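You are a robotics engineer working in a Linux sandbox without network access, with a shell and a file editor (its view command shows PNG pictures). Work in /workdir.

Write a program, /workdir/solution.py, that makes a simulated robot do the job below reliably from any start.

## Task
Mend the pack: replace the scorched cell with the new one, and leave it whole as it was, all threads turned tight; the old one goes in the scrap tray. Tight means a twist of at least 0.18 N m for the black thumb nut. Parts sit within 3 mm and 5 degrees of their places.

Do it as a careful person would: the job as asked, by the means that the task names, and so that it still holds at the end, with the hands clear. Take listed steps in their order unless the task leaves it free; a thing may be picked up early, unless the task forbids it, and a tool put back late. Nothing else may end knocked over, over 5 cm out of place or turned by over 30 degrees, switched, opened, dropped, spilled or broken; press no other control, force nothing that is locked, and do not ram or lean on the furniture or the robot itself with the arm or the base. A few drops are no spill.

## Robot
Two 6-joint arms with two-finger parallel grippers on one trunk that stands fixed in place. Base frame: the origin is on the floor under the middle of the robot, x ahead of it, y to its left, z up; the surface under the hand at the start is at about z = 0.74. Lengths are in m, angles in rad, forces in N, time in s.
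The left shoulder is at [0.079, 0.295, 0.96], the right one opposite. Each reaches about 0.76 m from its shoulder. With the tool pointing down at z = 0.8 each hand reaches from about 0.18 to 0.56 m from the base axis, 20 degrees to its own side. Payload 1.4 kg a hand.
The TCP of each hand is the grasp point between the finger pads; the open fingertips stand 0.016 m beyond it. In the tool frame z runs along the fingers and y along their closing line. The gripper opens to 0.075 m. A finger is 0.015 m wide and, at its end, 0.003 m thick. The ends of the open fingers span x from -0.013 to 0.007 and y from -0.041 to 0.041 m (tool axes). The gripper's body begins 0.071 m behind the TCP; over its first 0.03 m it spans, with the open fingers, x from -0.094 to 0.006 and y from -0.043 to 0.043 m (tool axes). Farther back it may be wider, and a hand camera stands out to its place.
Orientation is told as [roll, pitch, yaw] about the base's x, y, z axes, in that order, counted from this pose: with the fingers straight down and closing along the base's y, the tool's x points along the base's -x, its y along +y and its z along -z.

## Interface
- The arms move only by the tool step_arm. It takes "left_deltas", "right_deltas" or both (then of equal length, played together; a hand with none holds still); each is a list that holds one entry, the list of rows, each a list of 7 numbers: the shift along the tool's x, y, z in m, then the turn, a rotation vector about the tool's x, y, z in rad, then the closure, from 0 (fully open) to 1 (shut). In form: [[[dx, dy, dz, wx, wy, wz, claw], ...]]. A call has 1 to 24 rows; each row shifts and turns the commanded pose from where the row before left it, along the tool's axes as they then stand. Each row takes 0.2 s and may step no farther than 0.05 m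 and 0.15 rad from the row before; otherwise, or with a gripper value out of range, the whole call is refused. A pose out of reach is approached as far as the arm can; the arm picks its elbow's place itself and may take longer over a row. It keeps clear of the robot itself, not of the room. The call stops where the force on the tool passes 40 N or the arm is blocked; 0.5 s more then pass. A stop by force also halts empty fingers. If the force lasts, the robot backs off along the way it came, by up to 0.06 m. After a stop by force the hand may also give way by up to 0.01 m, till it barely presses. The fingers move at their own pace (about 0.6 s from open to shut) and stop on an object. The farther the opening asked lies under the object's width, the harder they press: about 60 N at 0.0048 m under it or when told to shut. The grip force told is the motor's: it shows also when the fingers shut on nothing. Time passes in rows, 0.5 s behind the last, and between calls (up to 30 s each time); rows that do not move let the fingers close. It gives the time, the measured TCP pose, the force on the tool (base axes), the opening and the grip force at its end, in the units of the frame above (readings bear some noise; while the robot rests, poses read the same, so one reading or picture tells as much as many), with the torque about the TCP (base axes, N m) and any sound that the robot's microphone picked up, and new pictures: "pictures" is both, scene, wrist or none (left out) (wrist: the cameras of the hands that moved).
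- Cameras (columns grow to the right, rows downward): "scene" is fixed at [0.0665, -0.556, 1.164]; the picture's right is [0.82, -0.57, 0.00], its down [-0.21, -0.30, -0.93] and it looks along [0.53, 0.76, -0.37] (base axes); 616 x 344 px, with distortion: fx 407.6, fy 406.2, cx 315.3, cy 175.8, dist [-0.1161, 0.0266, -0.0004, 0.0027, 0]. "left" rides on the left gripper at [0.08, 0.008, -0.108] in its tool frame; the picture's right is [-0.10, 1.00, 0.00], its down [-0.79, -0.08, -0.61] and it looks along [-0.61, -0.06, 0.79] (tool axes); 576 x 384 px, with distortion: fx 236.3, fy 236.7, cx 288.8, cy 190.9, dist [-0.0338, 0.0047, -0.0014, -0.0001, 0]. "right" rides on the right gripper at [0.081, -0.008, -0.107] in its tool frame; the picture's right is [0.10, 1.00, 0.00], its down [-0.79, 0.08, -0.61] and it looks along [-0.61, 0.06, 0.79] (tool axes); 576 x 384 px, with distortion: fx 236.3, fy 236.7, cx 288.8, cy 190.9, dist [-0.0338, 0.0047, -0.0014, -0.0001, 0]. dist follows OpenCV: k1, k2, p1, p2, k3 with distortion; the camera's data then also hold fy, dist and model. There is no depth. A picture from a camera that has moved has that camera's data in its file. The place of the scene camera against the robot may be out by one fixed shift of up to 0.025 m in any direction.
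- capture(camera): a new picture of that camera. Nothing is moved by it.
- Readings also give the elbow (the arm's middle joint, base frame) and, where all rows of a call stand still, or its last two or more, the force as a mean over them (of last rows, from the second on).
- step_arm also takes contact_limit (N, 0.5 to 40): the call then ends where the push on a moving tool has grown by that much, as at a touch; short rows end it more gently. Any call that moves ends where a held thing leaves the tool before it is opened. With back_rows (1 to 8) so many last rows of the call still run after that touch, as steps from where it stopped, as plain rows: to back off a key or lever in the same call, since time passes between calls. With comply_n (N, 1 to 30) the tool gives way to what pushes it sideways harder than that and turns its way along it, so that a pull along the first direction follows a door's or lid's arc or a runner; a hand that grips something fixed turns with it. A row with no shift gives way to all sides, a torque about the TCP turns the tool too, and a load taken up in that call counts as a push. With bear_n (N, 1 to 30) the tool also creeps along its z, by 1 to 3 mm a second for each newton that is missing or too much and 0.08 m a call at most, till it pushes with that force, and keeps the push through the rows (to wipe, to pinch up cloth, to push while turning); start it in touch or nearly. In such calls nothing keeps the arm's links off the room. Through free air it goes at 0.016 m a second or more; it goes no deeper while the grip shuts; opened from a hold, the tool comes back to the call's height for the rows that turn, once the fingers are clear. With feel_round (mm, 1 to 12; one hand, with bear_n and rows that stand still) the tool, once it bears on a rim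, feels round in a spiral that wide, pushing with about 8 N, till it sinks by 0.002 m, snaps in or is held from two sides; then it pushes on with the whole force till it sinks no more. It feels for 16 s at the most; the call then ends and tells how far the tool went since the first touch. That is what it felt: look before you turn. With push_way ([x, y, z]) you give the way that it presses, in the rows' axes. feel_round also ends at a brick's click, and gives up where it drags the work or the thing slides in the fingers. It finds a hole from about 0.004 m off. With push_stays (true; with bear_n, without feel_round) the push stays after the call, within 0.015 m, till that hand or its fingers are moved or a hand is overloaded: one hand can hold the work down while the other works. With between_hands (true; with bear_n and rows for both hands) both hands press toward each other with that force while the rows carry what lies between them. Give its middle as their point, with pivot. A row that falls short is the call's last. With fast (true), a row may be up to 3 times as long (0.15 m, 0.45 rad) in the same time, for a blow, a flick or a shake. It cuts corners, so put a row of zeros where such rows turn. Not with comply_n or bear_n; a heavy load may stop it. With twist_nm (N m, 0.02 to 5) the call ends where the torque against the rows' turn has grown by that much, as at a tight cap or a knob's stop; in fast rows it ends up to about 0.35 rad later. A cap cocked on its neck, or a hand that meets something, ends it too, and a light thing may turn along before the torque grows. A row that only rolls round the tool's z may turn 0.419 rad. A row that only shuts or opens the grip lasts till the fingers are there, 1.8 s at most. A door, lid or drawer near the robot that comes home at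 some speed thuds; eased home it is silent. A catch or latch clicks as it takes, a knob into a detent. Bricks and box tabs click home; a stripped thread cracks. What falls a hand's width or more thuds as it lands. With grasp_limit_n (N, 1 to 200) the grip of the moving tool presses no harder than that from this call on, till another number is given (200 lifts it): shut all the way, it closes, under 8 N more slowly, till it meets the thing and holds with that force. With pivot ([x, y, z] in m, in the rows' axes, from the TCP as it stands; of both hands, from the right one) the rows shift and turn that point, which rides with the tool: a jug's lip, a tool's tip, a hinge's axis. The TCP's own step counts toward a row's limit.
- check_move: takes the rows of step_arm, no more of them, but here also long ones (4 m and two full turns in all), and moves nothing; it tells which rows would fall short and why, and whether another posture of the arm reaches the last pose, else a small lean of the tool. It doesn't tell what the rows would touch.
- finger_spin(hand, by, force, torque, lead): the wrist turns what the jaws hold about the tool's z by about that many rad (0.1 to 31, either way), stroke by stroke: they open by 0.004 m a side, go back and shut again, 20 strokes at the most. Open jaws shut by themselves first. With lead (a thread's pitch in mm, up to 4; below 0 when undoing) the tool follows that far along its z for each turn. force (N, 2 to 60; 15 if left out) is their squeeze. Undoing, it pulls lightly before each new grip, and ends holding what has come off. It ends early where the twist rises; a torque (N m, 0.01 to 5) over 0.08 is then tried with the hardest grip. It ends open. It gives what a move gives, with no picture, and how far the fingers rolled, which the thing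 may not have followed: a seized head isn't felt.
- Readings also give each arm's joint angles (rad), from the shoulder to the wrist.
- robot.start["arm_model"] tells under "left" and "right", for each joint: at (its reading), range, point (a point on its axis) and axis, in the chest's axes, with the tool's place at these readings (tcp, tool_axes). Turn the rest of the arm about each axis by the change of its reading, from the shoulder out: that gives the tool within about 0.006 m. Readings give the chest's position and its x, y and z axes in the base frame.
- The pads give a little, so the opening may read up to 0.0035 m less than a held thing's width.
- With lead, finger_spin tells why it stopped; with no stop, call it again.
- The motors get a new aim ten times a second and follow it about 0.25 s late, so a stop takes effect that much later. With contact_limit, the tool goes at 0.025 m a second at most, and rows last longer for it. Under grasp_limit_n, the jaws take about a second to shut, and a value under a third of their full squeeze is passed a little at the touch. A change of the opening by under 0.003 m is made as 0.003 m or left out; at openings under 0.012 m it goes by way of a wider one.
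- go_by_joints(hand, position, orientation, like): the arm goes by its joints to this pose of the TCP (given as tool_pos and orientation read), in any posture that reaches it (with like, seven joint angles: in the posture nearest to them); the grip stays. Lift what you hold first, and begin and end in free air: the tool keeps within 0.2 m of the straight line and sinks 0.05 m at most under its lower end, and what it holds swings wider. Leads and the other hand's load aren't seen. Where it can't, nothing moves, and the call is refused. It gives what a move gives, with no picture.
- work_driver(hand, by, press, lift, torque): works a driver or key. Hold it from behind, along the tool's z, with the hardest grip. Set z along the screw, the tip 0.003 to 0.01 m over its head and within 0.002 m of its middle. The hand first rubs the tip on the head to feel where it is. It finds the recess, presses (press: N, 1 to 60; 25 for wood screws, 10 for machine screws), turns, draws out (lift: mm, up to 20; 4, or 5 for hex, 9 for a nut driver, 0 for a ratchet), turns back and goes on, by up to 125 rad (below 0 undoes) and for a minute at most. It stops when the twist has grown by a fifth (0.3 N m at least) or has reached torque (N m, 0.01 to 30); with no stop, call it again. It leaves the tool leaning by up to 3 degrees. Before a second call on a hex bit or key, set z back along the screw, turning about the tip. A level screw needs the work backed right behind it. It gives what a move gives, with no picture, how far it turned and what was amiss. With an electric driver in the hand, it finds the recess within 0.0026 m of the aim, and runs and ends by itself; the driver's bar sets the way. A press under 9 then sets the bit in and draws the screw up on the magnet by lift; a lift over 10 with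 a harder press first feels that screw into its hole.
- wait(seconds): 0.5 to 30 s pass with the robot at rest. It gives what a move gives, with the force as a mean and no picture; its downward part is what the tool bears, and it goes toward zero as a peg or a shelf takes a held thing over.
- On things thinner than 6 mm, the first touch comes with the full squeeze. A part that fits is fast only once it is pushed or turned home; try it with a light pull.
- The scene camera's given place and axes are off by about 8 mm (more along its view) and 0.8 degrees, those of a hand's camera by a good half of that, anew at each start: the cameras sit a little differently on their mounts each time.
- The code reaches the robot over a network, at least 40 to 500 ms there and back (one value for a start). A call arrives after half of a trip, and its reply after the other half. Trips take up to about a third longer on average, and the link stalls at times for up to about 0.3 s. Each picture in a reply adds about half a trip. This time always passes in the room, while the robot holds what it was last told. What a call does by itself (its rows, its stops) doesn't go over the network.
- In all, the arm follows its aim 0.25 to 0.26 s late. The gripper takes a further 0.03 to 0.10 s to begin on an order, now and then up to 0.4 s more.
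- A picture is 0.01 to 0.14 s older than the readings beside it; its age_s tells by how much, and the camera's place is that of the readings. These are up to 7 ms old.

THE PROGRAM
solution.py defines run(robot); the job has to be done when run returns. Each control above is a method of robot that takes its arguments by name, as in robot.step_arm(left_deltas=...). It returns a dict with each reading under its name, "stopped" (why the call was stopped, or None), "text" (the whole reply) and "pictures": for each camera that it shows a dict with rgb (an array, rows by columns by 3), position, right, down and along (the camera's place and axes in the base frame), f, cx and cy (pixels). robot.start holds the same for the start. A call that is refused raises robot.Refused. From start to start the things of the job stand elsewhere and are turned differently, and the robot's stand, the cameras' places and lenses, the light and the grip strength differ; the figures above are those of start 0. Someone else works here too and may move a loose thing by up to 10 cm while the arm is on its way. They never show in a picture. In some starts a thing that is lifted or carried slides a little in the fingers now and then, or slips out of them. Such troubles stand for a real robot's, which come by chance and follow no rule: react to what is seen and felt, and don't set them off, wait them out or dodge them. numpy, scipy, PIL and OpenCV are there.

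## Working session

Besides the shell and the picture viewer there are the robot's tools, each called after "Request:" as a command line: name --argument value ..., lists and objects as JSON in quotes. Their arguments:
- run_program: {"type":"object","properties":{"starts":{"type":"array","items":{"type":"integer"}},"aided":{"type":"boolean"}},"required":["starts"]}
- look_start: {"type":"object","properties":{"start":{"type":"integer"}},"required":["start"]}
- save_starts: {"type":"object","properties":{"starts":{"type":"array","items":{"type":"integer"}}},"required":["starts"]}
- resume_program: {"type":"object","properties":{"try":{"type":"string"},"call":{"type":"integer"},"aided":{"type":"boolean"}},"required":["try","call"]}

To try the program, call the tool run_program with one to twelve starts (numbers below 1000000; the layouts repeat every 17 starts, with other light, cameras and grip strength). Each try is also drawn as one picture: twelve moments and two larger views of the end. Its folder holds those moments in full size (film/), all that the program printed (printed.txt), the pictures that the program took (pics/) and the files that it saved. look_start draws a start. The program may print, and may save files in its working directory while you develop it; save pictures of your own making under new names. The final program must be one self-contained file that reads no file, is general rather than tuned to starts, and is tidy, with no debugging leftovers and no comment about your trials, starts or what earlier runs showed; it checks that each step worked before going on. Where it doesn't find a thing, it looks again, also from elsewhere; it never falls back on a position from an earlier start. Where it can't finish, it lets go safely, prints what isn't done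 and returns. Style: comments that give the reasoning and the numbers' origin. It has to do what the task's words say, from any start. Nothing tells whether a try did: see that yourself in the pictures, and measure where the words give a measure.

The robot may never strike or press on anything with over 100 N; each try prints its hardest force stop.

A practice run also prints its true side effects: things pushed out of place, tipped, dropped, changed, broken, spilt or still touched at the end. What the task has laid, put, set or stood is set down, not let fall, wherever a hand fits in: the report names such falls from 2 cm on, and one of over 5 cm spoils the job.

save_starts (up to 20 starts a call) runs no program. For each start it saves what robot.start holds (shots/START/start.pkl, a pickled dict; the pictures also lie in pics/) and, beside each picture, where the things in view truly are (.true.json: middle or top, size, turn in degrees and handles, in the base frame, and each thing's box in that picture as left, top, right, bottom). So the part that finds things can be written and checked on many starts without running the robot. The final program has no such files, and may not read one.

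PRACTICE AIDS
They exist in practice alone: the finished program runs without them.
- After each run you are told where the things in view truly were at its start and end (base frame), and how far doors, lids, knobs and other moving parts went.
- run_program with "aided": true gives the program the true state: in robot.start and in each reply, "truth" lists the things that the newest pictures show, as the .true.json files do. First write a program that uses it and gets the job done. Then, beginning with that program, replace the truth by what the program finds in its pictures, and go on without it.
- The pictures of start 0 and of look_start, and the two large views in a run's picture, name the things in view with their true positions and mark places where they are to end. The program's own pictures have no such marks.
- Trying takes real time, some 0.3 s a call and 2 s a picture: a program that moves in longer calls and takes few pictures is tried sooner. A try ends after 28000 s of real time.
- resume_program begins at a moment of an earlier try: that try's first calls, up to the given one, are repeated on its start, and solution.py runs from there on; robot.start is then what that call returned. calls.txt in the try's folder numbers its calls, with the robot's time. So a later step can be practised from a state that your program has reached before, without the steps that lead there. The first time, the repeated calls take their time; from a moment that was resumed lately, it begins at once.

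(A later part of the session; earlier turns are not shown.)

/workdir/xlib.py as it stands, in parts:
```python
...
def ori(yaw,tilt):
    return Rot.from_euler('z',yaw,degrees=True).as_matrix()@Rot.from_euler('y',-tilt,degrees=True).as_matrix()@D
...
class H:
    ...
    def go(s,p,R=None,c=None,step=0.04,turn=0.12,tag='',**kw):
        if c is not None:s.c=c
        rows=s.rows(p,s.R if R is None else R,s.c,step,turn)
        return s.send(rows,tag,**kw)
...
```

View /workdir/v/a.png

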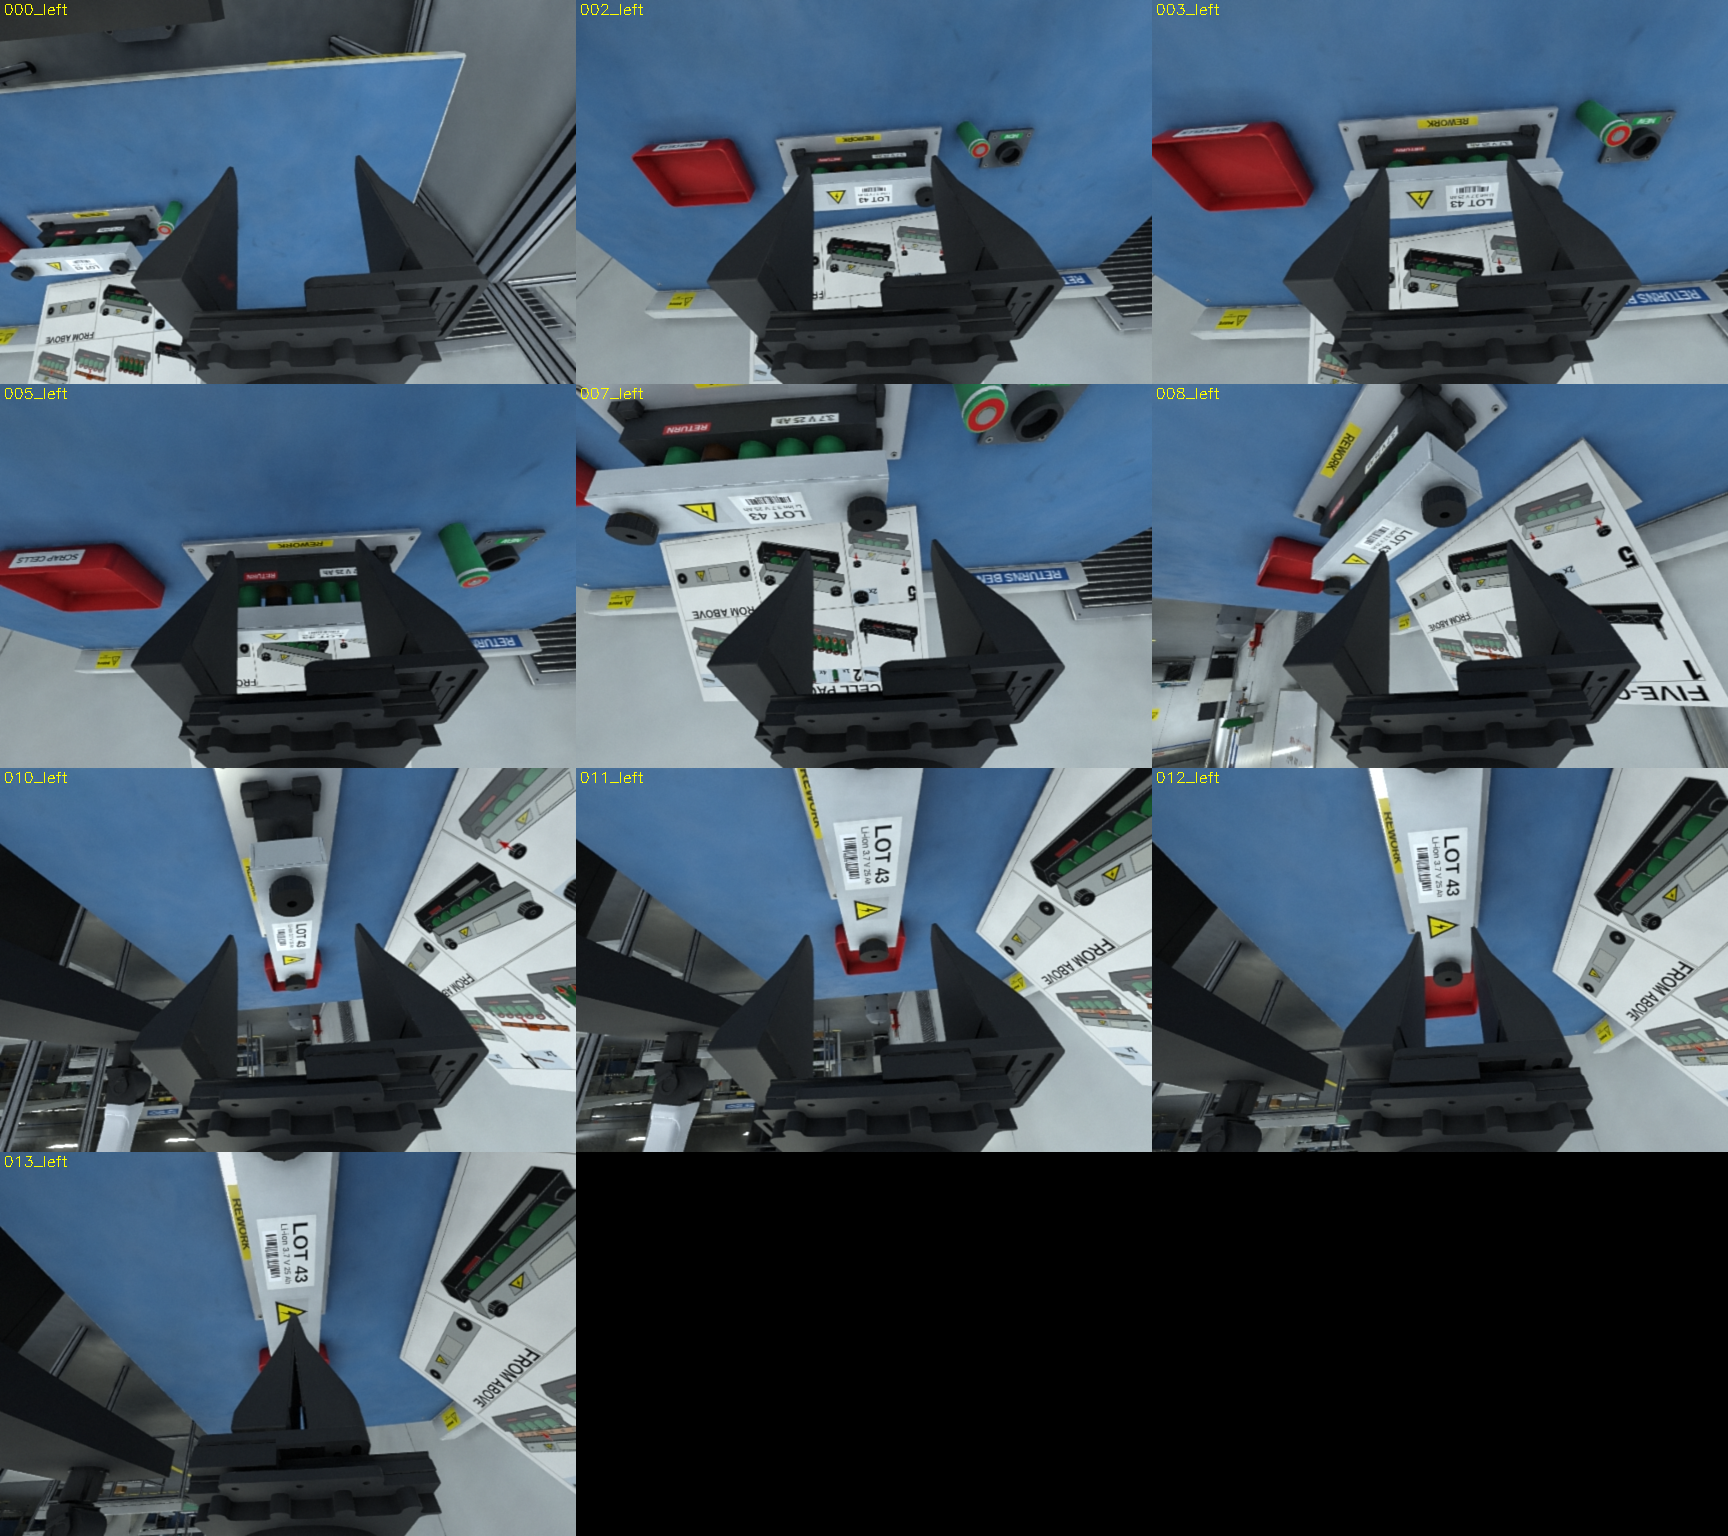

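```bash
cd /workdir; cat > vlib.py <<'E'
import numpy as np, cv2, json
from scipy.spatial.transform import Rotation as Rot
np.set_printoptions(precision=4,suppress=True,linewidth=200)
def load(f):
    j=json.load(open(f.replace('.png','.json'))); j={k:(np.array(v) if isinstance(v,list) else v) for k,v in j.items()}
    j['rgb']=cv2.imread(f)[:,:,::-1].copy(); return j
def camR(j):
    return Rot.from_matrix(np.array([j['right'],j['down'],j['along']]).T).as_matrix()
def proj(j,P,R=None,c=None):
    R=camR(j) if R is None else R; c=j['position'] if c is None else c
    X=(np.atleast_2d(P)-c)@R
    K=np.array([[j['f'],0,j['cx']],[0,j['fy'],j['cy']],[0,0,1]])
    return cv2.projectPoints(X,np.zeros(3),np.zeros(3),K,np.array(j['dist'],float))[0][:,0]
def box(c,s):
    e=[]
    for a in range(3):
        for i in(-1,1):
            for k in(-1,1):
                v=np.zeros((20,3));v[:,a]=np.linspace(-1,1,20);v[:,(a+1)%3]=i;v[:,(a+2)%3]=k
                e.append(np.array(c)+v*np.array(s)/2)
    return e
def circ(c,r):
    t=np.linspace(0,2*np.pi,40);return np.array(c)+np.c_[r*np.cos(t),r*np.sin(t),0*t]
def draw(j,lines,sc=3,crop=None,R=None,c=None,col=(0,255,255)):
    im=cv2.resize(j['rgb'][:,:,::-1],None,fx=sc,fy=sc,interpolation=cv2.INTER_CUBIC)
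    for l in lines:
        u=(proj(j,l,R,c)+0.5)*sc-0.5
        cv2.polylines(im,[np.round(u*16).astype(np.int32)],False,col,1,cv2.LINE_AA,4)
    if crop: im=im[crop[1]*sc:crop[3]*sc,crop[0]*sc:crop[2]*sc]
    return im
E
python3 -c "
from vlib import *
o=[]
for n,crop in (('003',(170,80,530,230)),('005',(170,110,530,260)),('007',(0,0,360,170))):
    j=load(f'runs/003_start1/pics/{n}_left.png')
    ls=box((0.49,0.1,0.8235),(0.048,0.204,0.025))+[circ((0.49,y,0.852),0.014) for y in (0.187,0.013)]
    im=draw(j,ls,4,crop); o.append((255*(im/255.)**0.6).astype(np.uint8))
cv2.imwrite('v/a.png',np.vstack(o))
"; cat runs/003_start1/pics/003_left.json
```

```text
{"position": [0.3394, 0.1065, 1.0111], "right": [0.0966, 0.9954, -0.0021], "down": [0.7907, -0.0755, 0.6076], "along": [0.6046, -0.0603, -0.7943], "f": 236.3, "cx": 288.8, "cy": 190.9, "fy": 236.7, "dist": [-0.0338, 0.0047, -0.0014, -0.0001, 0], "model": "radial", "age_s": 0.02}
```

View /workdir/v/a.png

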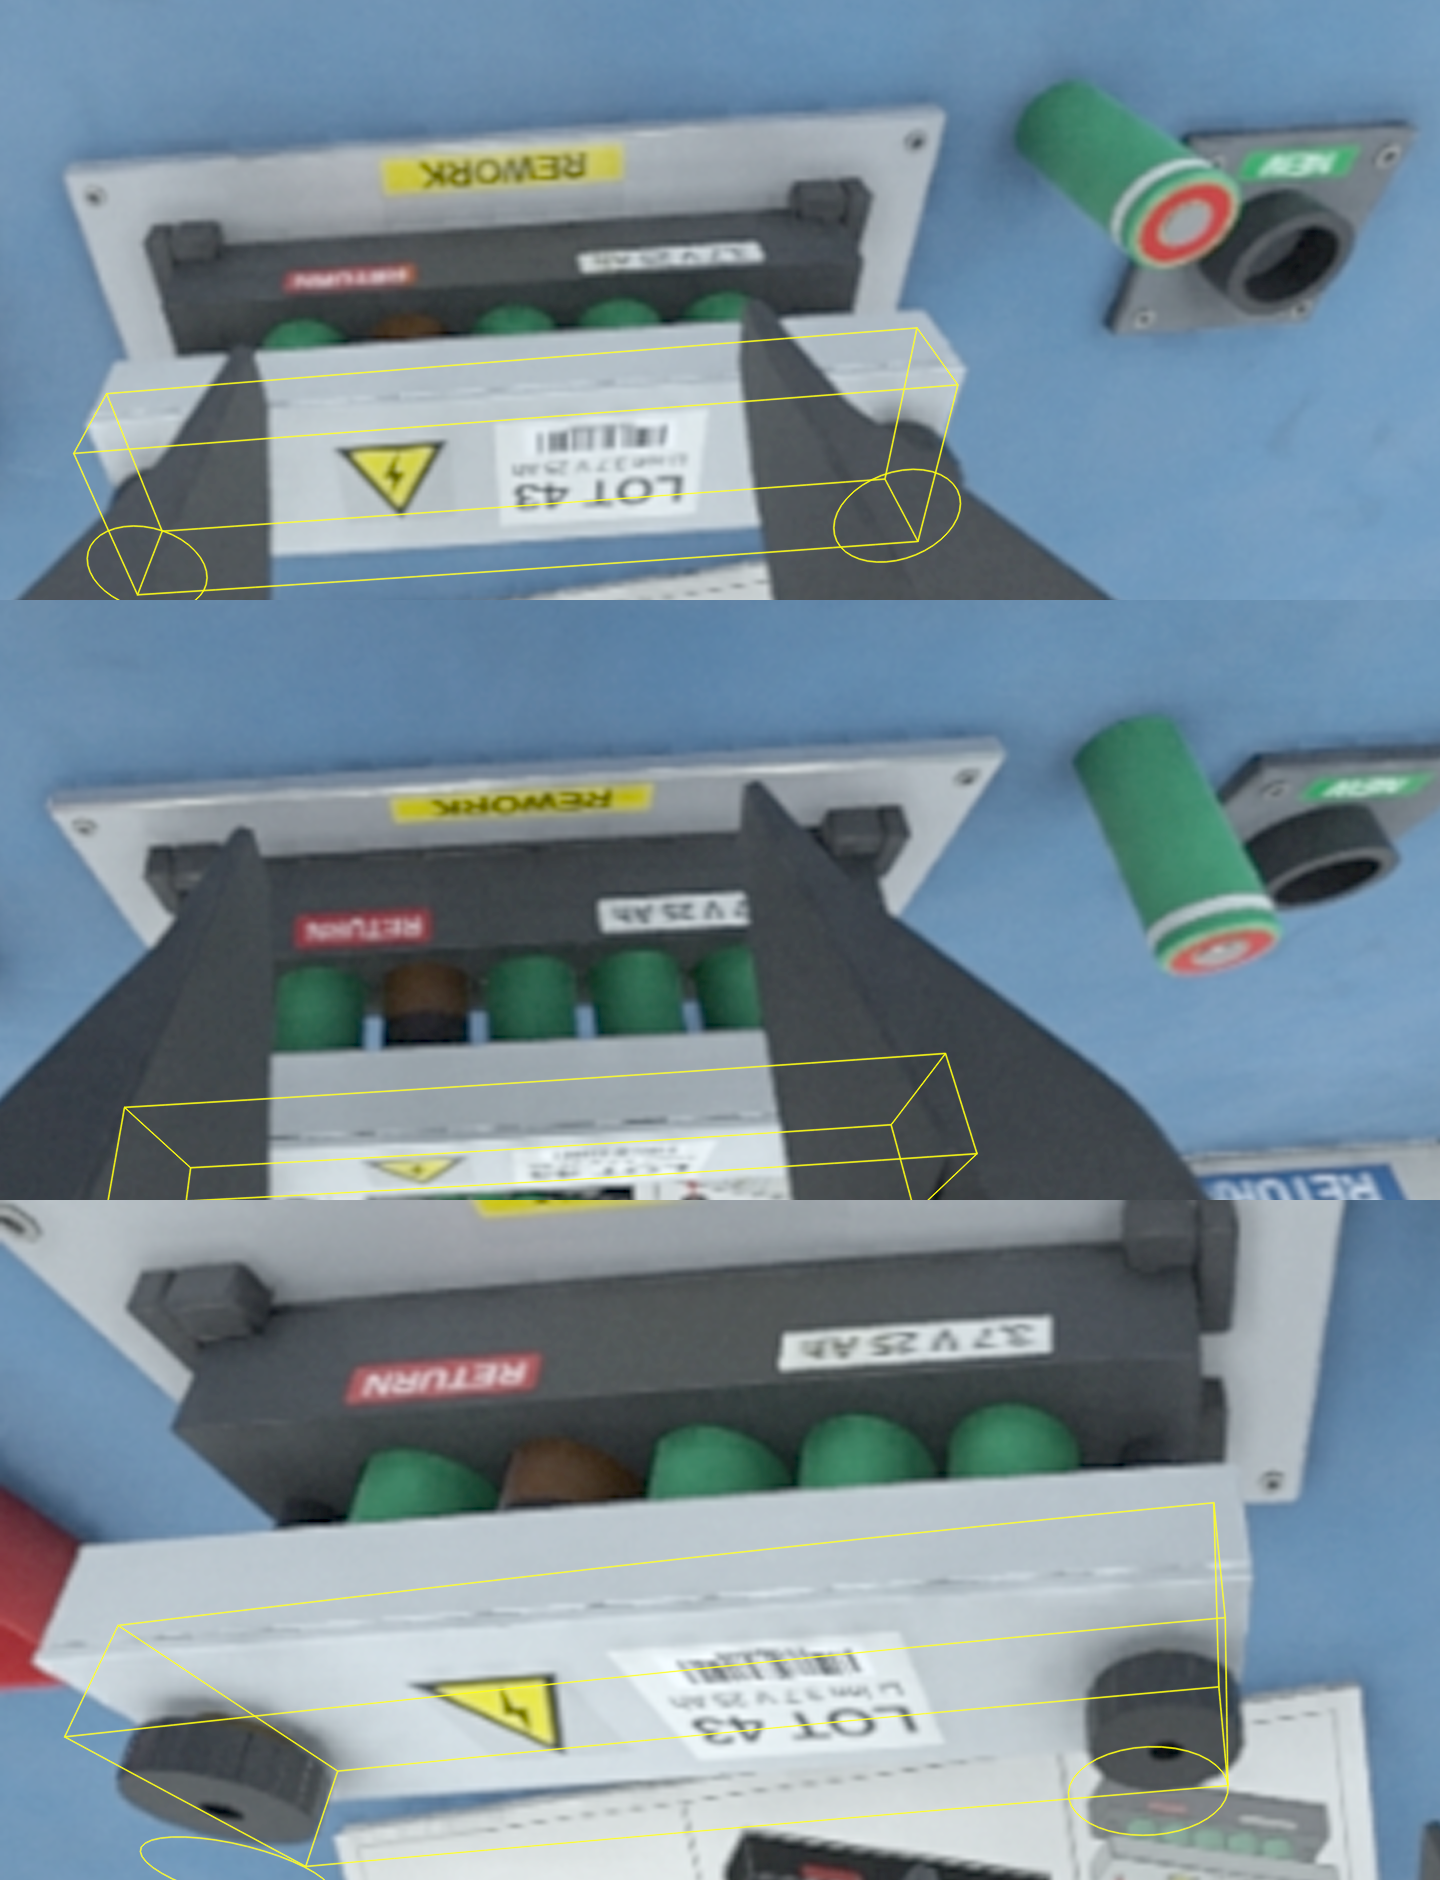

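```bash
cd /workdir; python3 -c "
from vlib import *
from scipy.optimize import least_squares
# hand-picked points (in the 4x crops) for a first guess of the dimensions
def px(u,v,crop,off): return np.array([(u+0.5)/4-0.5+crop[0],(v-off+0.5)/4-0.5+crop[1]])
obs={'003':((170,80),0,[('cbR',113,362),('ctR',84,419),('cbL',922,312),('ctL',965,369),('pR',66,170),('pL',944,110),('yR0',382,160),('yL0',623,146),('yR1',384,196),('yL1',622,180),('bR',162,303),('bL',862,255),('sR',94,196),('sL',916,141),('t0',338,449),('t1',445,441),('t2',400,514),('l0',494,425),('l1',710,410),('l2',502,526),('l3',697,512),('r0',288,273),('r1',414,265),('r2',283,292),('r3',414,283),('w0',579,254),('w1',759,241),('w2',580,274),('w3',765,260),('kR',146,236),('kL',872,193)]),
'007':((0,0),1200,[('cbR',81,1547),('ctR',32,1661),('cbL',1236,1464),('ctL',1251,1568),('bR',173,1427),('bL',1198,1350),('nR',222,1811),('nL',1165,1751),('t0',410,1686),('t1',556,1673),('t2',564,1753),('l0',606,1652),('l1',899,1632),('l2',707,1760),('l3',944,1743),('r0',358,1367),('r1',541,1354),('r2',345,1403),('r3',535,1390),('w0',783,1333),('w1',1052,1315),('w2',778,1370),('w3',1053,1352),('sB',1272,1482),('pB',1297,1501),('sR',16,1221),('yR1',481,1218),('kR',127,1306),('kL',1238,1238)]),
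'005':((170,110),600,[('pR',49,805),('pL',1004,752),('sR',85,826),('sL',967,777),('yR0',392,797),('yL0',648,784),('yR1',393,822),('yL1',653,808),('r0',297,915),('r1',431,908),('r2',294,947),('r3',431,940),('w0',598,901),('w2',600,932),('t0',364,1161),('t1',467,1154),('t2',416,1183),('kR',146,856),('kL',910,824)])}
known={'cbR':(-24,-102,71),'ctR':(-24,-102,96),'cbL':(-24,102,71),'ctL':(-24,102,96),'nR':(0,-87,112),'nL':(0,87,112)}
planes={'p':(2,8),'y':(2,8),'s':(2,8),'t':(2,96),'l':(2,96),'r':(0,-22),'w':(0,-22),'b':(0,-22)}
names=sorted({n for o in obs.values() for n,_,_ in o[2]}-set(known))
J={n:load(f'runs/003_start1/pics/{n}_left.png') for n in obs}
O=np.array([0.49,0.1,0.74])
def un(x):
    P=dict(known);P.update({n:x[18+3*i:21+3*i] for i,n in enumerate(names)});return P
def res(x):
    P=un(x);r=[]
    for i,(k,(crop,off,l)) in enumerate(obs.items()):
        j=J[k];R=Rot.from_rotvec(x[6*i:6*i+3]).as_matrix()@camR(j);c=j['position']+x[6*i+3:6*i+6]
        r+=list((proj(j,np.array([P[n] for n,_,_ in l])*1e-3+O,R,c)-np.array([px(u,v,crop,off) for _,u,v in l])).ravel())
    for n in names:
        if n[0] in planes: a,v=planes[n[0]]; r.append((P[n][a]-v)*0.5)
    return np.array(r)
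x0=np.r_[np.zeros(18),np.tile([-20,0,30.],len(names))]
s=least_squares(res,x0,x_scale='jac');print(np.std(s.fun))
for i in range(3):print(np.degrees(s.x[6*i:6*i+3]),s.x[6*i+3:6*i+6]*1e3)
P=un(s.x);print({n:np.round(P[n],1).tolist() for n in names})
j=J['003']['rgb']
for n,(u,v) in dict(bench=(640,50),plate=(300,200),cover=(300,480),side=(400,380),black=(500,270),yellow=(400,178),green=(1090,150),red=(1150,235),lot=(510,440),finger=(200,520),brown=(410,325)).items(): print(n,j[80+v//4,170+u//4])
"
python3 -c "
import cv2,numpy as np,glob
for i in range(17):
    o=[]
    for c in ('left','right','scene'):
        im=cv2.imread(f'/workdir/shots/{i}/pics/000_{c}.png')[:,:,::-1].reshape(-1,3).astype(int)
        m=(im[:,2]>im[:,0]*1.3)&(im[:,2]>50)
        o.append(np.median(im[m],0).astype(int).tolist())
    print(i,o)
"
```

```text
0.3957556224848665
[ 1.0844 -2.8812  1.9662] [ -5.6705 -12.321   -1.9604]
[ 0.7218 -2.0013  3.4354] [ -3.7925 -13.3876   4.6082]
[-0.3521 -2.1567  2.298 ] [ -2.791  -11.5626   2.57  ]
{'bL': [-21.6, 97.9, 39.2], 'bR': [-21.7, -97.7, 40.0], 'kL': [-25.4, 108.2, 12.7], 'kR': [-29.2, -107.3, 14.2], 'l0': [-16.7, -7.1, 96.8], 'l1': [-17.2, 43.3, 97.1], 'l2': [18.4, -6.3, 95.6], 'l3': [16.3, 43.4, 96.8], 'pB': [45.4, 128.6, 8.0], 'pL': [-49.0, 126.2, 7.6], 'pR': [-48.9, -126.7, 7.7], 'r0': [-22.5, -63.5, 29.2], 'r1': [-22.7, -26.8, 29.9], 'r2': [-22.4, -63.5, 39.2], 'r3': [-22.5, -26.5, 39.6], 'sB': [38.8, 121.3, 8.0], 'sL': [-40.3, 119.9, 8.0], 'sR': [-40.3, -120.4, 7.8], 't0': [-12.4, -44.5, 97.0], 't1': [-12.1, -18.7, 96.3], 't2': [12.6, -32.8, 95.6], 'w0': [-22.9, 19.8, 29.9], 'w1': [-22.5, 71.1, 28.9], 'w2': [-22.3, 19.4, 39.3], 'w3': [-21.8, 70.9, 38.1], 'yL0': [-44.3, 34.2, 8.0], 'yL1': [-33.9, 35.5, 8.1], 'yR0': [-45.0, -34.6, 8.1], 'yR1': [-34.5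, -35.5, 8.2]}
bench [ 59  97 137]
plate [120 127 134]
cover [160 174 181]
side [143 159 169]
black [38 43 44]
yellow [171 166  24]
green [26 84 59]
red [162  33  33]
lot [191 205 210]
finger [38 43 46]
brown [30 19  8]
0 [[78, 117, 146], [81, 112, 136], [70, 101, 125]]
1 [[71, 114, 155], [61, 97, 134], [49, 79, 111]]
2 [[81, 116, 147], [64, 93, 116], [71, 98, 123]]
3 [[93, 133, 162], [84, 112, 130], [68, 98, 116]]
4 [[84, 112, 136], [85, 115, 143], [74, 105, 136]]
5 [[68, 99, 127], [86, 120, 151], [69, 95, 118]]
6 [[76, 115, 149], [71, 103, 131], [65, 101, 135]]
7 [[78, 117, 157], [72, 109, 149], [83, 124, 164]]
8 [[82, 126, 169], [59, 92, 125], [62, 98, 135]]
9 [[68, 98, 131], [69, 99, 131], [68, 98, 131]]
10 [[77, 115, 150], [91, 126, 157], [70, 110, 146]]
11 [[92, 131, 167], [76, 112, 145], [74, 111, 146]]
12 [[82, 125, 166], [69, 106, 145], [62, 95, 127]]
13 [[67, 103, 131], [72, 108, 137], [64, 99, 128]]
14 [[97, 135, 172], [97, 137, 177], [81, 114, 144]]
15 [[97, 139, 179], [82, 111, 144], [77, 112, 147]]
16 [[76, 109, 141], [63, 91, 117], [65, 91, 115]]
```

```bash
mkdir -p /workdir/src; cd /workdir; cat > src/a_head.py <<'E'
import cv2
import numpy as np
from scipy.ndimage import gaussian_filter1d, maximum_filter1d
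from scipy.spatial import ConvexHull
from scipy.spatial.transform import Rotation

MM = 1e-3
DEG = np.pi / 180


# ---------------------------------------------------------------- poses

def pose(position=(0, 0, 0), rotvec=(0, 0, 0)):
    out = np.eye(4)
    out[:3, :3] = Rotation.from_rotvec(rotvec).as_matrix()
    out[:3, 3] = position
    return out


def inv(frame):
    out = np.eye(4)
    out[:3, :3] = frame[:3, :3].T
    out[:3, 3] = -frame[:3, :3].T @ frame[:3, 3]
    return out


def apply(frame, points):
    return np.asarray(points, float) @ frame[:3, :3].T + frame[:3, 3]


def log(frame):
    """Shift and rotation vector of a pose: the inverse of pose()."""
    return np.r_[frame[:3, 3], Rotation.from_matrix(frame[:3, :3]).as_rotvec()]


def exp(twist):
    return pose(twist[:3], twist[3:])


def adjoint(frame):
    """Carries a small motion told in a frame's own axes to the axes around it."""
    turn = frame[:3, :3]
    return np.block([[turn, np.cross(frame[:3, 3], turn.T).T], [np.zeros((3, 3)), turn]])


def unit(vector):
    return np.asarray(vector, float) / np.linalg.norm(vector, axis=-1, keepdims=True)

E
cat > src/c_edges.py <<'E'

# ---------------------------------------------------------------- fitting shapes to pictures

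class Picture:
    """A picture with its lens. Points on it are told in the pixels of an ideal lens, from its middle."""

    def __init__(self, data):
        self.data = data
        self.f = data["f"]
        self.read = np.eye(4)
        axes = np.array([data["right"], data["down"], data["along"]]).T
        self.read[:3, :3] = Rotation.from_matrix(axes).as_matrix()
        self.read[:3, 3] = data["position"]
        rgb = data["rgb"].astype(np.float32)
        # The bench's mat serves as the grey card: it takes out the camera's gain and colour cast.
        mat = (rgb[..., 2] > 1.3 * rgb[..., 0]) & (rgb[..., 2] > 1.1 * rgb[..., 1]) & (rgb[..., 2] > 50)
        gain = np.array(BLUE) / np.median(rgb[mat], axis=0) if mat.sum() > 500 else np.ones(3)
        self.rgb = rgb * gain.astype(np.float32)

    def project(self, points):
        return self.f * points[..., :2] / np.maximum(points[..., 2:], 1e-3)

    def rays(self, spots):
        return np.concatenate([spots / self.f, np.ones(spots.shape[:-1] + (1,))], axis=-1)

    def pixels(self, spots):
        k1, k2, p1, p2, k3 = self.data.get("dist", np.zeros(5))
        x, y = spots[..., 0] / self.f, spots[..., 1] / self.f
        r2 = np.minimum(x * x + y * y, 2.5)  # the lens's polynomial folds back outside the picture
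        radial = 1 + r2 * (k1 + r2 * (k2 + r2 * k3))
        u = self.f * (x * radial + 2 * p1 * x * y + p2 * (r2 + 2 * x * x)) + self.data["cx"]
        v = self.data.get("fy", self.f) * (y * radial + p1 * (r2 + 2 * y * y) + 2 * p2 * x * y)
        return np.stack([u, v + self.data["cy"]], axis=-1).astype(np.float32)

    def shows(self, spots, margin=3):
        at = self.pixels(spots)
        return ((at > margin) & (at < np.array(self.rgb.shape[1::-1]) - 1 - margin)).all(axis=-1)

    def colours(self, spots):
        """Colours at a two-dimensional array of points."""
        return cv2.remap(self.rgb, self.pixels(spots), None, cv2.INTER_LINEAR, borderMode=cv2.BORDER_REPLICATE)


def tone(rgb):
    """Colour as brightness and two hues, scaled so that shading and grain make about one unit."""
    r, g, b = np.moveaxis(np.log(np.maximum(rgb, 0) + 25.0), -1, 0)
    return np.stack([(r + g + b) / 3 / 0.25, (r - g) / 0.17, ((r + g) / 2 - b) / 0.17], axis=-1)


def first_hits(scene, rays):
    """For rays from the camera: the first solid that each meets (-1: none), and that solid's colour."""
    depth, which = np.full(len(rays), np.inf), np.full(len(rays), -1)
    for index, (solid, frame, _) in enumerate(scene):
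        near = np.arange(len(rays))
        corners = apply(frame, solid.corners)
        if corners[:, 2].min() > 1e-3:
            flat = corners[:, :2] / corners[:, 2:]
            near = np.flatnonzero(((rays[:, :2] >= flat.min(0)) & (rays[:, :2] <= flat.max(0))).all(1))
        height = solid.planes[:, :3] @ inv(frame)[:3, 3] + solid.planes[:, 3]
        slope = rays[near] @ (frame[:3, :3] @ solid.planes[:, :3].T)
        reach = -height / np.where(slope == 0, 1e-12, slope)
        enter = np.where(slope < 0, reach, 0).max(1)
        hit = (enter < np.where(slope >= 0, reach, np.inf).min(1)) & (enter > 0) & (enter < depth[near])
        depth[near[hit]], which[near[hit]] = enter[hit], index
    return which, np.array([solid.colour for solid, _, _ in scene] + [UNKNOWN], float)[which]


class Outline:
    """Points on the visible outlines of the fitted bodies, each with the colours due on its two sides.

    bodies: (solids, pose in the camera's frame, number) each. A body without a number only hides things.
    """

    def __init__(self, picture, bodies, spacing=3.0):
        scene = [(solid, frame, number) for solids, frame, number in bodies for solid in solids]
        found = [np.zeros((0, 7))]
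        for index, (solid, frame, number) in enumerate(scene):
            if number is None or not solid.traced:
                continue
            facing = solid.planes[:, :3] @ inv(frame)[:3, 3] + solid.planes[:, 3] > 0
            ends = apply(frame, solid.edges[facing[solid.sides[:, 0]] != facing[solid.sides[:, 1]]])
            ends = ends[(ends[:, :, 2] > 0.015).all(1)]
            flat = picture.project(ends)
            way = flat[:, 1] - flat[:, 0]
            length = np.linalg.norm(way, axis=1) + 1e-9
            normal = way[:, ::-1] * [1, -1] / length[:, None]
            outward = np.cross(ends[:, 0], ends[:, 1]) @ apply(frame, solid.corners.mean(0))
            normal *= np.sign(outward)[:, None]
            run = np.r_[0, np.cumsum(np.minimum(length, 1000))]
            marks = np.arange(spacing / 2, run[-1], spacing)
            edge = np.searchsorted(run, marks) - 1
            part = ((marks - run[edge]) / np.diff(run)[edge])[:, None]
            points = ends[edge, 0] * (1 - part) + ends[edge, 1] * part
            found.append(np.c_[points, normal[edge], np.tile([index, number], (len(edge), 1))])
        found = np.vstack(found)
        found = found[picture.shows(picture.project(found[:, :3]))]
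        spots, normals = picture.project(found[:, :3]), found[:, 3:5]
        probes = spots[:, None] + np.array([-1.6, -0.2, 0.2, 1.6])[:, None] * normals[:, None]
        which, colour = first_hits(scene, picture.rays(probes.reshape(-1, 2)))
        which, colour = which.reshape(-1, 4), colour.reshape(-1, 4, 3)
        inside, outside = tone(colour[:, 1]), tone(colour[:, 2])
        keep = ((which[:, 1] == found[:, 5]) & (colour >= 0).all((1, 2))
                & (colour[:, 0] == colour[:, 1]).all(1) & (colour[:, 2] == colour[:, 3]).all(1)
                & (np.linalg.norm(inside - outside, axis=1) > 1.6))
        self.picture = picture
        self.points, self.spots, self.normals = found[keep, :3], spots[keep], normals[keep]
        self.solids, self.numbers = found[keep, 5].astype(int), found[keep, 6].astype(int)
        self.inside, self.outside = inside[keep], outside[keep]
        self.step = colour[keep, 2] - colour[keep, 1]

    def slopes(self):
        """Pixels that each point moves outward for a small motion told in the camera's frame."""
        depth = self.points[:, 2:]
        push = np.c_[self.normals, -(self.normals * self.points[:, :2] / depth).sum(1)] * self.picture.f / depth
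        return np.c_[push, np.cross(self.points, push)]

    def search(self, reach):
        """How much each place across the outline, in half pixels, looks like the edge that is due (0 to 1)."""
        self.offsets = np.arange(-reach, reach + 0.25, 0.5)
        wide = np.arange(-reach - 2, reach + 2.25, 0.5)
        spots = self.spots[:, None] + wide[:, None] * self.normals[:, None]
        along = (self.normals[:, ::-1] * [1, -1])[:, None]
        rgb = sum(self.picture.colours(spots + side * along) for side in (-1, 0, 1)) / 3
        seen = tone(rgb)
        before, after = seen[:, :-8], seen[:, 8:]
        due = (self.outside - self.inside)[:, None]
        rise = ((after - before) * due).sum(2) / (due * due).sum(2)
        alike_in = np.exp(-((before - self.inside[:, None]) ** 2).sum(2) / 8)
        alike_out = np.exp(-((after - self.outside[:, None]) ** 2).sum(2) / 8)
        self.score = np.clip(rise, 0, 1) * alike_in * (0.4 + 0.6 * alike_out) * self.picture.shows(spots[:, 4:-4], 1)
        level = ((np.maximum(rgb, 0) / 128) ** GAMMA * unit(self.step)[:, None]).sum(2)
        self.gradient = gaussian_filter1d(level, 1.2, axis=1, order=1)[:, 4:-4]

    def matches(self):
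        """Each point's offset to its edge, from the steepest place near the best score, and that score."""
        rows = np.arange(len(self.score))
        best = (self.score * np.exp(-0.5 * (self.offsets / self.offsets[-1]) ** 2)).argmax(1)
        near = np.abs(np.arange(len(self.offsets)) - best[:, None]) <= 3
        peak = np.where(near, self.gradient, -np.inf).argmax(1)
        inner = np.clip(peak, 1, len(self.offsets) - 2)
        a, b, c = (self.gradient[rows, inner + k] for k in (-1, 0, 1))
        sharp = (b >= a) & (b >= c) & (b > 0)
        shift = 0.25 * (a - c) / np.minimum(a - 2 * b + c, -1e-9)
        return self.offsets[inner] + shift * sharp, self.score[rows, best] * sharp


def sweep(outline, slopes, spread):
    """The correction, among draws from its spread, that lays the most of the outline on edges."""
    dice = np.random.default_rng(0)
    root = np.linalg.cholesky(spread + 1e-14 * np.eye(len(spread)))
    moves = slopes @ root
    reach = float(np.clip(np.ceil(3 * np.percentile(np.linalg.norm(moves, axis=1), 80)), 4, 60))
    outline.search(reach)
    rows, mean, shape = np.arange(len(moves)), np.zeros(len(root)), np.eye(len(root))
    for blur in np.geomspace(max(reach / 8, 1), 0.7, 7):
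        score = gaussian_filter1d(maximum_filter1d(outline.score, int(2 * blur) | 1, axis=1), 2 * blur, axis=1)
        score = np.pad(score, ((0, 0), (1, 1)))
        draws = mean + dice.standard_normal((1500, len(root))) @ shape.T
        at = np.clip(np.rint((draws @ moves.T + reach) * 2).astype(int) + 1, 0, score.shape[1] - 1)
        merit = score[rows, at].mean(1) - 0.002 * (draws ** 2).sum(1)
        best = draws[np.argsort(merit)[-60:]]
        mean, shape = best.mean(0), np.linalg.cholesky(1.5 * np.cov(best.T) + 1e-6 * np.eye(len(root)))
    return root @ mean

E
cat > src/b_model.py <<'E'

BLUE, BLACK, STEEL, GREY, WHITE = (75, 112, 148), (45, 47, 47), (150, 148, 146), (195, 195, 192), (235, 235, 228)
YELLOW, GREEN, RED, BROWN = (215, 190, 30), (35, 105, 62), (200, 42, 36), (50, 28, 12)
UNKNOWN = (-1, -1, -1)
GAMMA = 1.0

class Solid:
    """A convex solid, from its corners in mm."""

    def __init__(self, corners, colour, traced=True):
        hull = ConvexHull(np.array(corners, float))
        planes, face = np.unique(hull.equations.round(6), axis=0, return_inverse=True)
        pairs = [(a, k, b) for a, row in enumerate(hull.neighbors) for k, b in enumerate(row) if face[a] < face[b]]
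        self.corners = hull.points[hull.vertices] * MM
        self.planes = planes * [1, 1, 1, MM]
        self.edges = np.array([hull.points[np.delete(hull.simplices[a], k)] for a, k, _ in pairs]) * MM
        self.sides = np.array([(face[a], face[b]) for a, _, b in pairs])
        self.colour, self.traced = colour, traced


def box(xs, ys, zs, colour, traced=True):
    return Solid([(x, y, z) for x in xs for y in ys for z in zs], colour, traced)


def rod(x, y, radius, zs, colour, traced=True):
    turns = np.arange(32) * np.pi / 16
    return Solid([(x + radius * np.cos(a), y + radius * np.sin(a), z) for a in turns for z in zs], colour, traced)

BENCH = [box((-2000, 2000), (-2000, 2000), (-10, 0), BLUE, False)]
FIXTURE = [box((-48, 48), (-127, 127), (0, 8), STEEL),
           box((-44.6, -34.2), (-35, 35), (8, 8.1), YELLOW),
           box((-22, 22), (-98, 98), (8, 40), BLACK),
           box((-22.1, -22), (-63.5, -26.5), (29.5, 39.4), RED),
           box((-22.1, -22), (19.5, 71), (29.5, 38.7), WHITE)]
FIXTURE += [box((a * 22.5, a * 31), (b * 84, b * 98.5), (8, 18), BLACK) for a in (-1, 1) for b in (-1, 1)]
FIXTURE += [box((a * 8, a * 28), (b * 98.5, b * 107), (8, 18), BLACK) for a in (-1, 1) for b in (-1, 1)]
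COVER = [box((-24, 24), (-102, 102), (71, 96), GREY),
         Solid([(x, y, z) for x, y in ((-12.3, -44.5), (-12.3, -18.7), (12.6, -31.6)) for z in (96, 96.1)], YELLOW)]
NUT = [rod(0, 0, 14, (0, 16), BLACK)]
def cell(y, colour): return [rod(0, y, 13, (40, 77), colour)]
E
cat > dev.py <<'E'
import sys,json,pickle,glob,time
for f in ('a_head','b_model','c_edges'): exec(open(f'/workdir/src/{f}.py').read())
np.set_printoptions(precision=3,suppress=True,linewidth=200)
def load(f):
    j=json.load(open(f.replace('.png','.json'))); j={k:(np.array(v) if isinstance(v,list) else v) for k,v in j.items()}
    j['rgb']=cv2.imread(f)[:,:,::-1].copy(); return Picture(j)
def show(pic,ol,sc=2,crop=None,gam=0.7):
    im=cv2.resize(pic.data['rgb'][:,:,::-1],None,fx=sc,fy=sc,interpolation=cv2.INTER_CUBIC)
    im=(255*(im/255.)**gam).astype(np.uint8)
    if len(ol.spots):
        ol.search(3); off,s=ol.matches()
        for u,o,q in zip(pic.pixels(ol.spots),off,s):
            u=(u+0.5)*sc-0.5
            cv2.circle(im,tuple(np.round(u*16).astype(int).tolist()),16,(0,255,0) if q>0.2 and abs(o)<0.7 else (0,165,255) if q>0.2 else (0,0,255),-1,cv2.LINE_AA,4)
    if crop: im=im[crop[1]*sc:crop[3]*sc,crop[0]*sc:crop[2]*sc]
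    return im
def tile(ims,cols):
    ims=list(ims)
    while len(ims)%cols: ims.append(ims[0]*0)
    return np.vstack([np.hstack(ims[i:i+cols]) for i in range(0,len(ims),cols)])
def fitcam(pic,world,cam,hand=(),sp=0.008,sr=2.5*DEG):
    # world: list of (solids, pose in base); returns the camera pose
    S=np.diag([sp]*3+[sr]*3)**2; T=inv(cam); x=np.zeros(6)
    mk=lambda sp=3.0: Outline(pic,[(s,exp(x)@T@p,0) for s,p in world]+[(s,p,None) for s,p in hand],sp)
    ol=mk(6); x=sweep(ol,ol.slopes(),S)
    for reach in (5,3,2,2):
        ol=mk(); ol.search(reach); off,s=ol.matches(); J=ol.slopes(); d=np.zeros(6)
        for k in range(6):
            w=np.clip(s*3-0.3,0,1)/(1+((off-J@d)/(0.25*reach))**2)**2
            H=(J.T*w)@J+np.linalg.inv(S); d=np.linalg.solve(H,(J.T*w)@off-np.linalg.solve(S,x))
        x=log(exp(d)@exp(x))
    r=off-J@d; ok=(s>0.2)&(abs(r)<1)
    return inv(exp(x)@T),mk(),ok.mean(),np.sqrt(np.mean(r[ok]**2)),np.linalg.inv(H)
E
cat > t1.py <<'E'
exec(open('dev.py').read())
P=pose((0.49,0.1,0.74))
W=[(BENCH,P),(FIXTURE,P),(COVER,P)]+[(NUT,P@pose((0,y*MM,96*MM))) for y in(-87,87)]+[(cell(y,BROWN if y==-30 else GREEN),P) for y in (-60,-30,0,30,60)]
ims=[]
for f in sorted(glob.glob('runs/003_start1/pics/*left.png')):
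    t=time.time();pic=load(f); cam,ol,ok,rms,C=fitcam(pic,W,pic.read)
    e=log(inv(pic.read)@cam);print(f[-12:],len(ol.spots),round(ok,2),round(rms,2),e[:3]*1e3,e[3:]/DEG,round(time.time()-t,2))
    ims.append(show(pic,ol,1))
cv2.imwrite('v/a.png',tile(ims[:9],3))
E
python3 t1.py
```

```text
000_left.png 383 0.64 0.35 [-2.22  -1.327 -4.748] [-0.219  3.172 -0.052] 0.1
002_left.png 415 0.6 0.29 [-11.434  -2.384  -0.65 ] [-2.64   2.134 -0.735] 0.09
003_left.png 564 0.62 0.3 [-13.474  -4.272  -1.045] [-2.662  2.436 -0.683] 0.11
005_left.png 646 0.54 0.35 [-13.602  -1.73   -4.571] [-2.671  2.308 -1.156] 0.12
007_left.png 709 0.71 0.36 [-10.44    0.368  -3.25 ] [-2.451  2.818 -1.034] 0.15
008_left.png 577 0.69 0.39 [-14.509   5.48   -2.754] [-0.147  3.361  0.548] 0.12
010_left.png 387 0.61 0.42 [-10.164  10.856  -3.199] [2.525 2.153 0.047] 0.09
011_left.png 324 0.58 0.23 [-11.321   7.061  -0.58 ] [1.465 2.569 0.113] 0.1
012_left.png 360 0.58 0.24 [-11.096   9.731  -4.894] [ 1.675  3.097 -0.296] 0.09
013_left.png 364 0.58 0.18 [-11.658   8.76   -5.438] [ 1.584  3.192 -0.25 ] 0.1
```

View /workdir/v/a.png

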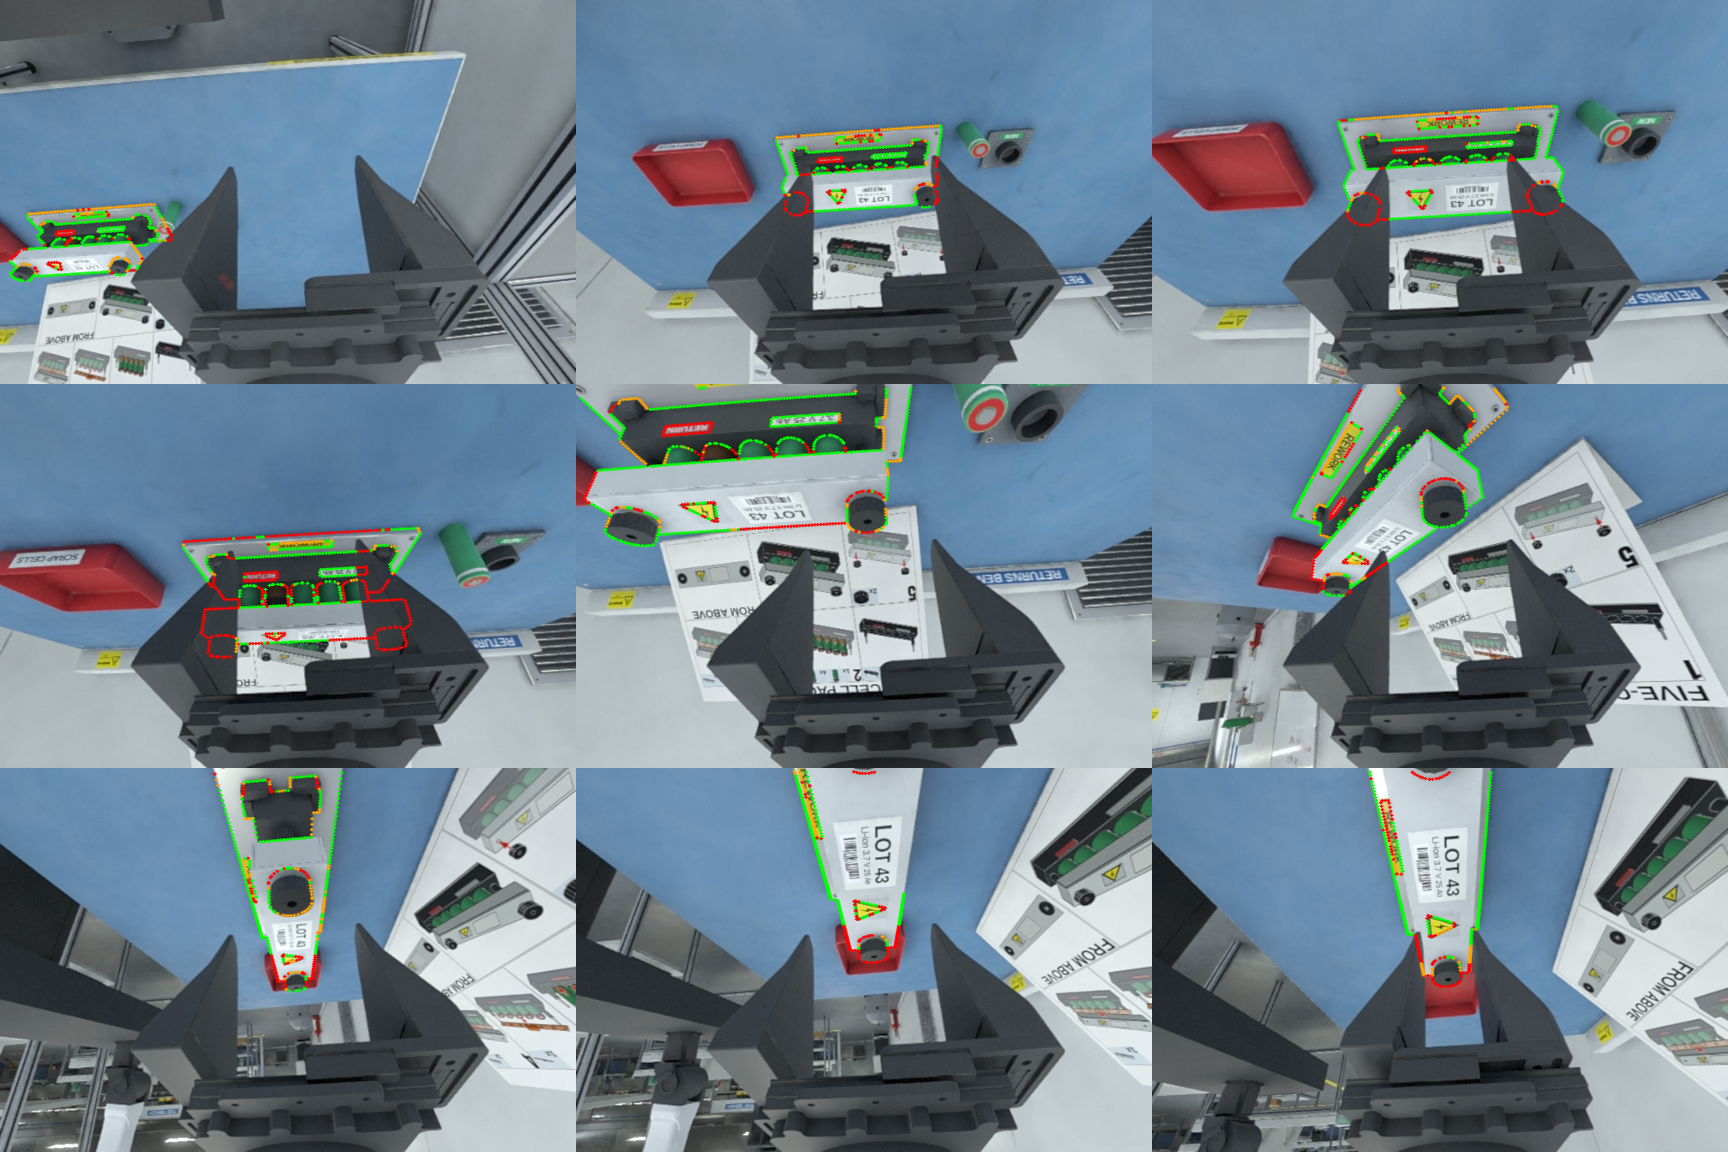

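```bash
cd /workdir; cat > m.py <<'E'
def run(robot):
    L=H(robot,'left');R=H(robot,'right')
    b=[t for t in robot.start['truth'] if 'base' in t['name']][0]
    c=np.array(b['centre']);c[2]=0.74
    logs=[]
    def rec(r):
        logs.append({k:v for k,v in r.items() if k!='text'})
    R.go((0.22,-0.3,1.0))
    L.go((0.28,0.25,0.99),ori(0,0))
    rec(L.go((0.25,0.25,0.83),ori(0,-15)))
    for cl in (0,0.36,0.62,0.85,1): rec(L.go(L.p,c=cl,pictures='wrist'))
    rec(L.go(L.p,c=0,pictures='wrist'))
    L.go((0.3,0.15,0.95),ori(0,0))
    rng=np.random.default_rng(int(robot.start['left_tool_pos'][0]*1e4))
    n=0
    while n<36:
        yaw=rng.uniform(-100,35);tilt=rng.uniform(5,40)
        p=c+[rng.uniform(-0.06,0.0),rng.uniform(-0.09,0.14),rng.uniform(0.145,0.19)]
        Rm=ori(yaw,tilt)
        w=p-Rm[:,2]*0.24-Rm[:,0]*0.0435
        if np.hypot(w[0]-0.06,w[1]-0.3)>0.48: continue
        rec(L.go(p,Rm,pictures='wrist'));n+=1
        if n%4==0:
            for k in range(2): rec(L.go(L.p+rng.normal(0,0.004,3)*[1,1,0.5],pictures='wrist'))
    L.go((c[0]-0.12,c[1]+0.02,0.95),ori(0,0))
    L.go((c[0]-0.12,c[1]+0.02,0.83),ori(0,0),c=0.62)
    R.go((0.33,-0.2,0.95),ori(70,30))
    for p,y,t in (((c[0]-0.13,c[1]-0.12,0.86),75,35),((c[0]-0.16,c[1]-0.13,0.84),60,40)):
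        R.go(p,ori(y,t),pictures='wrist');rec(R.last)
    logs.append({'picL':robot.capture(camera='left')['pictures']})
    L.go(L.p,ori(-70,0),pictures='wrist');rec(L.last)
    rec(robot.capture(camera='right'))
    pickle.dump((robot.start,logs),open('log.pkl','wb'))
E
cat xlib.py m.py > solution.py
```

```text
(no output)
```

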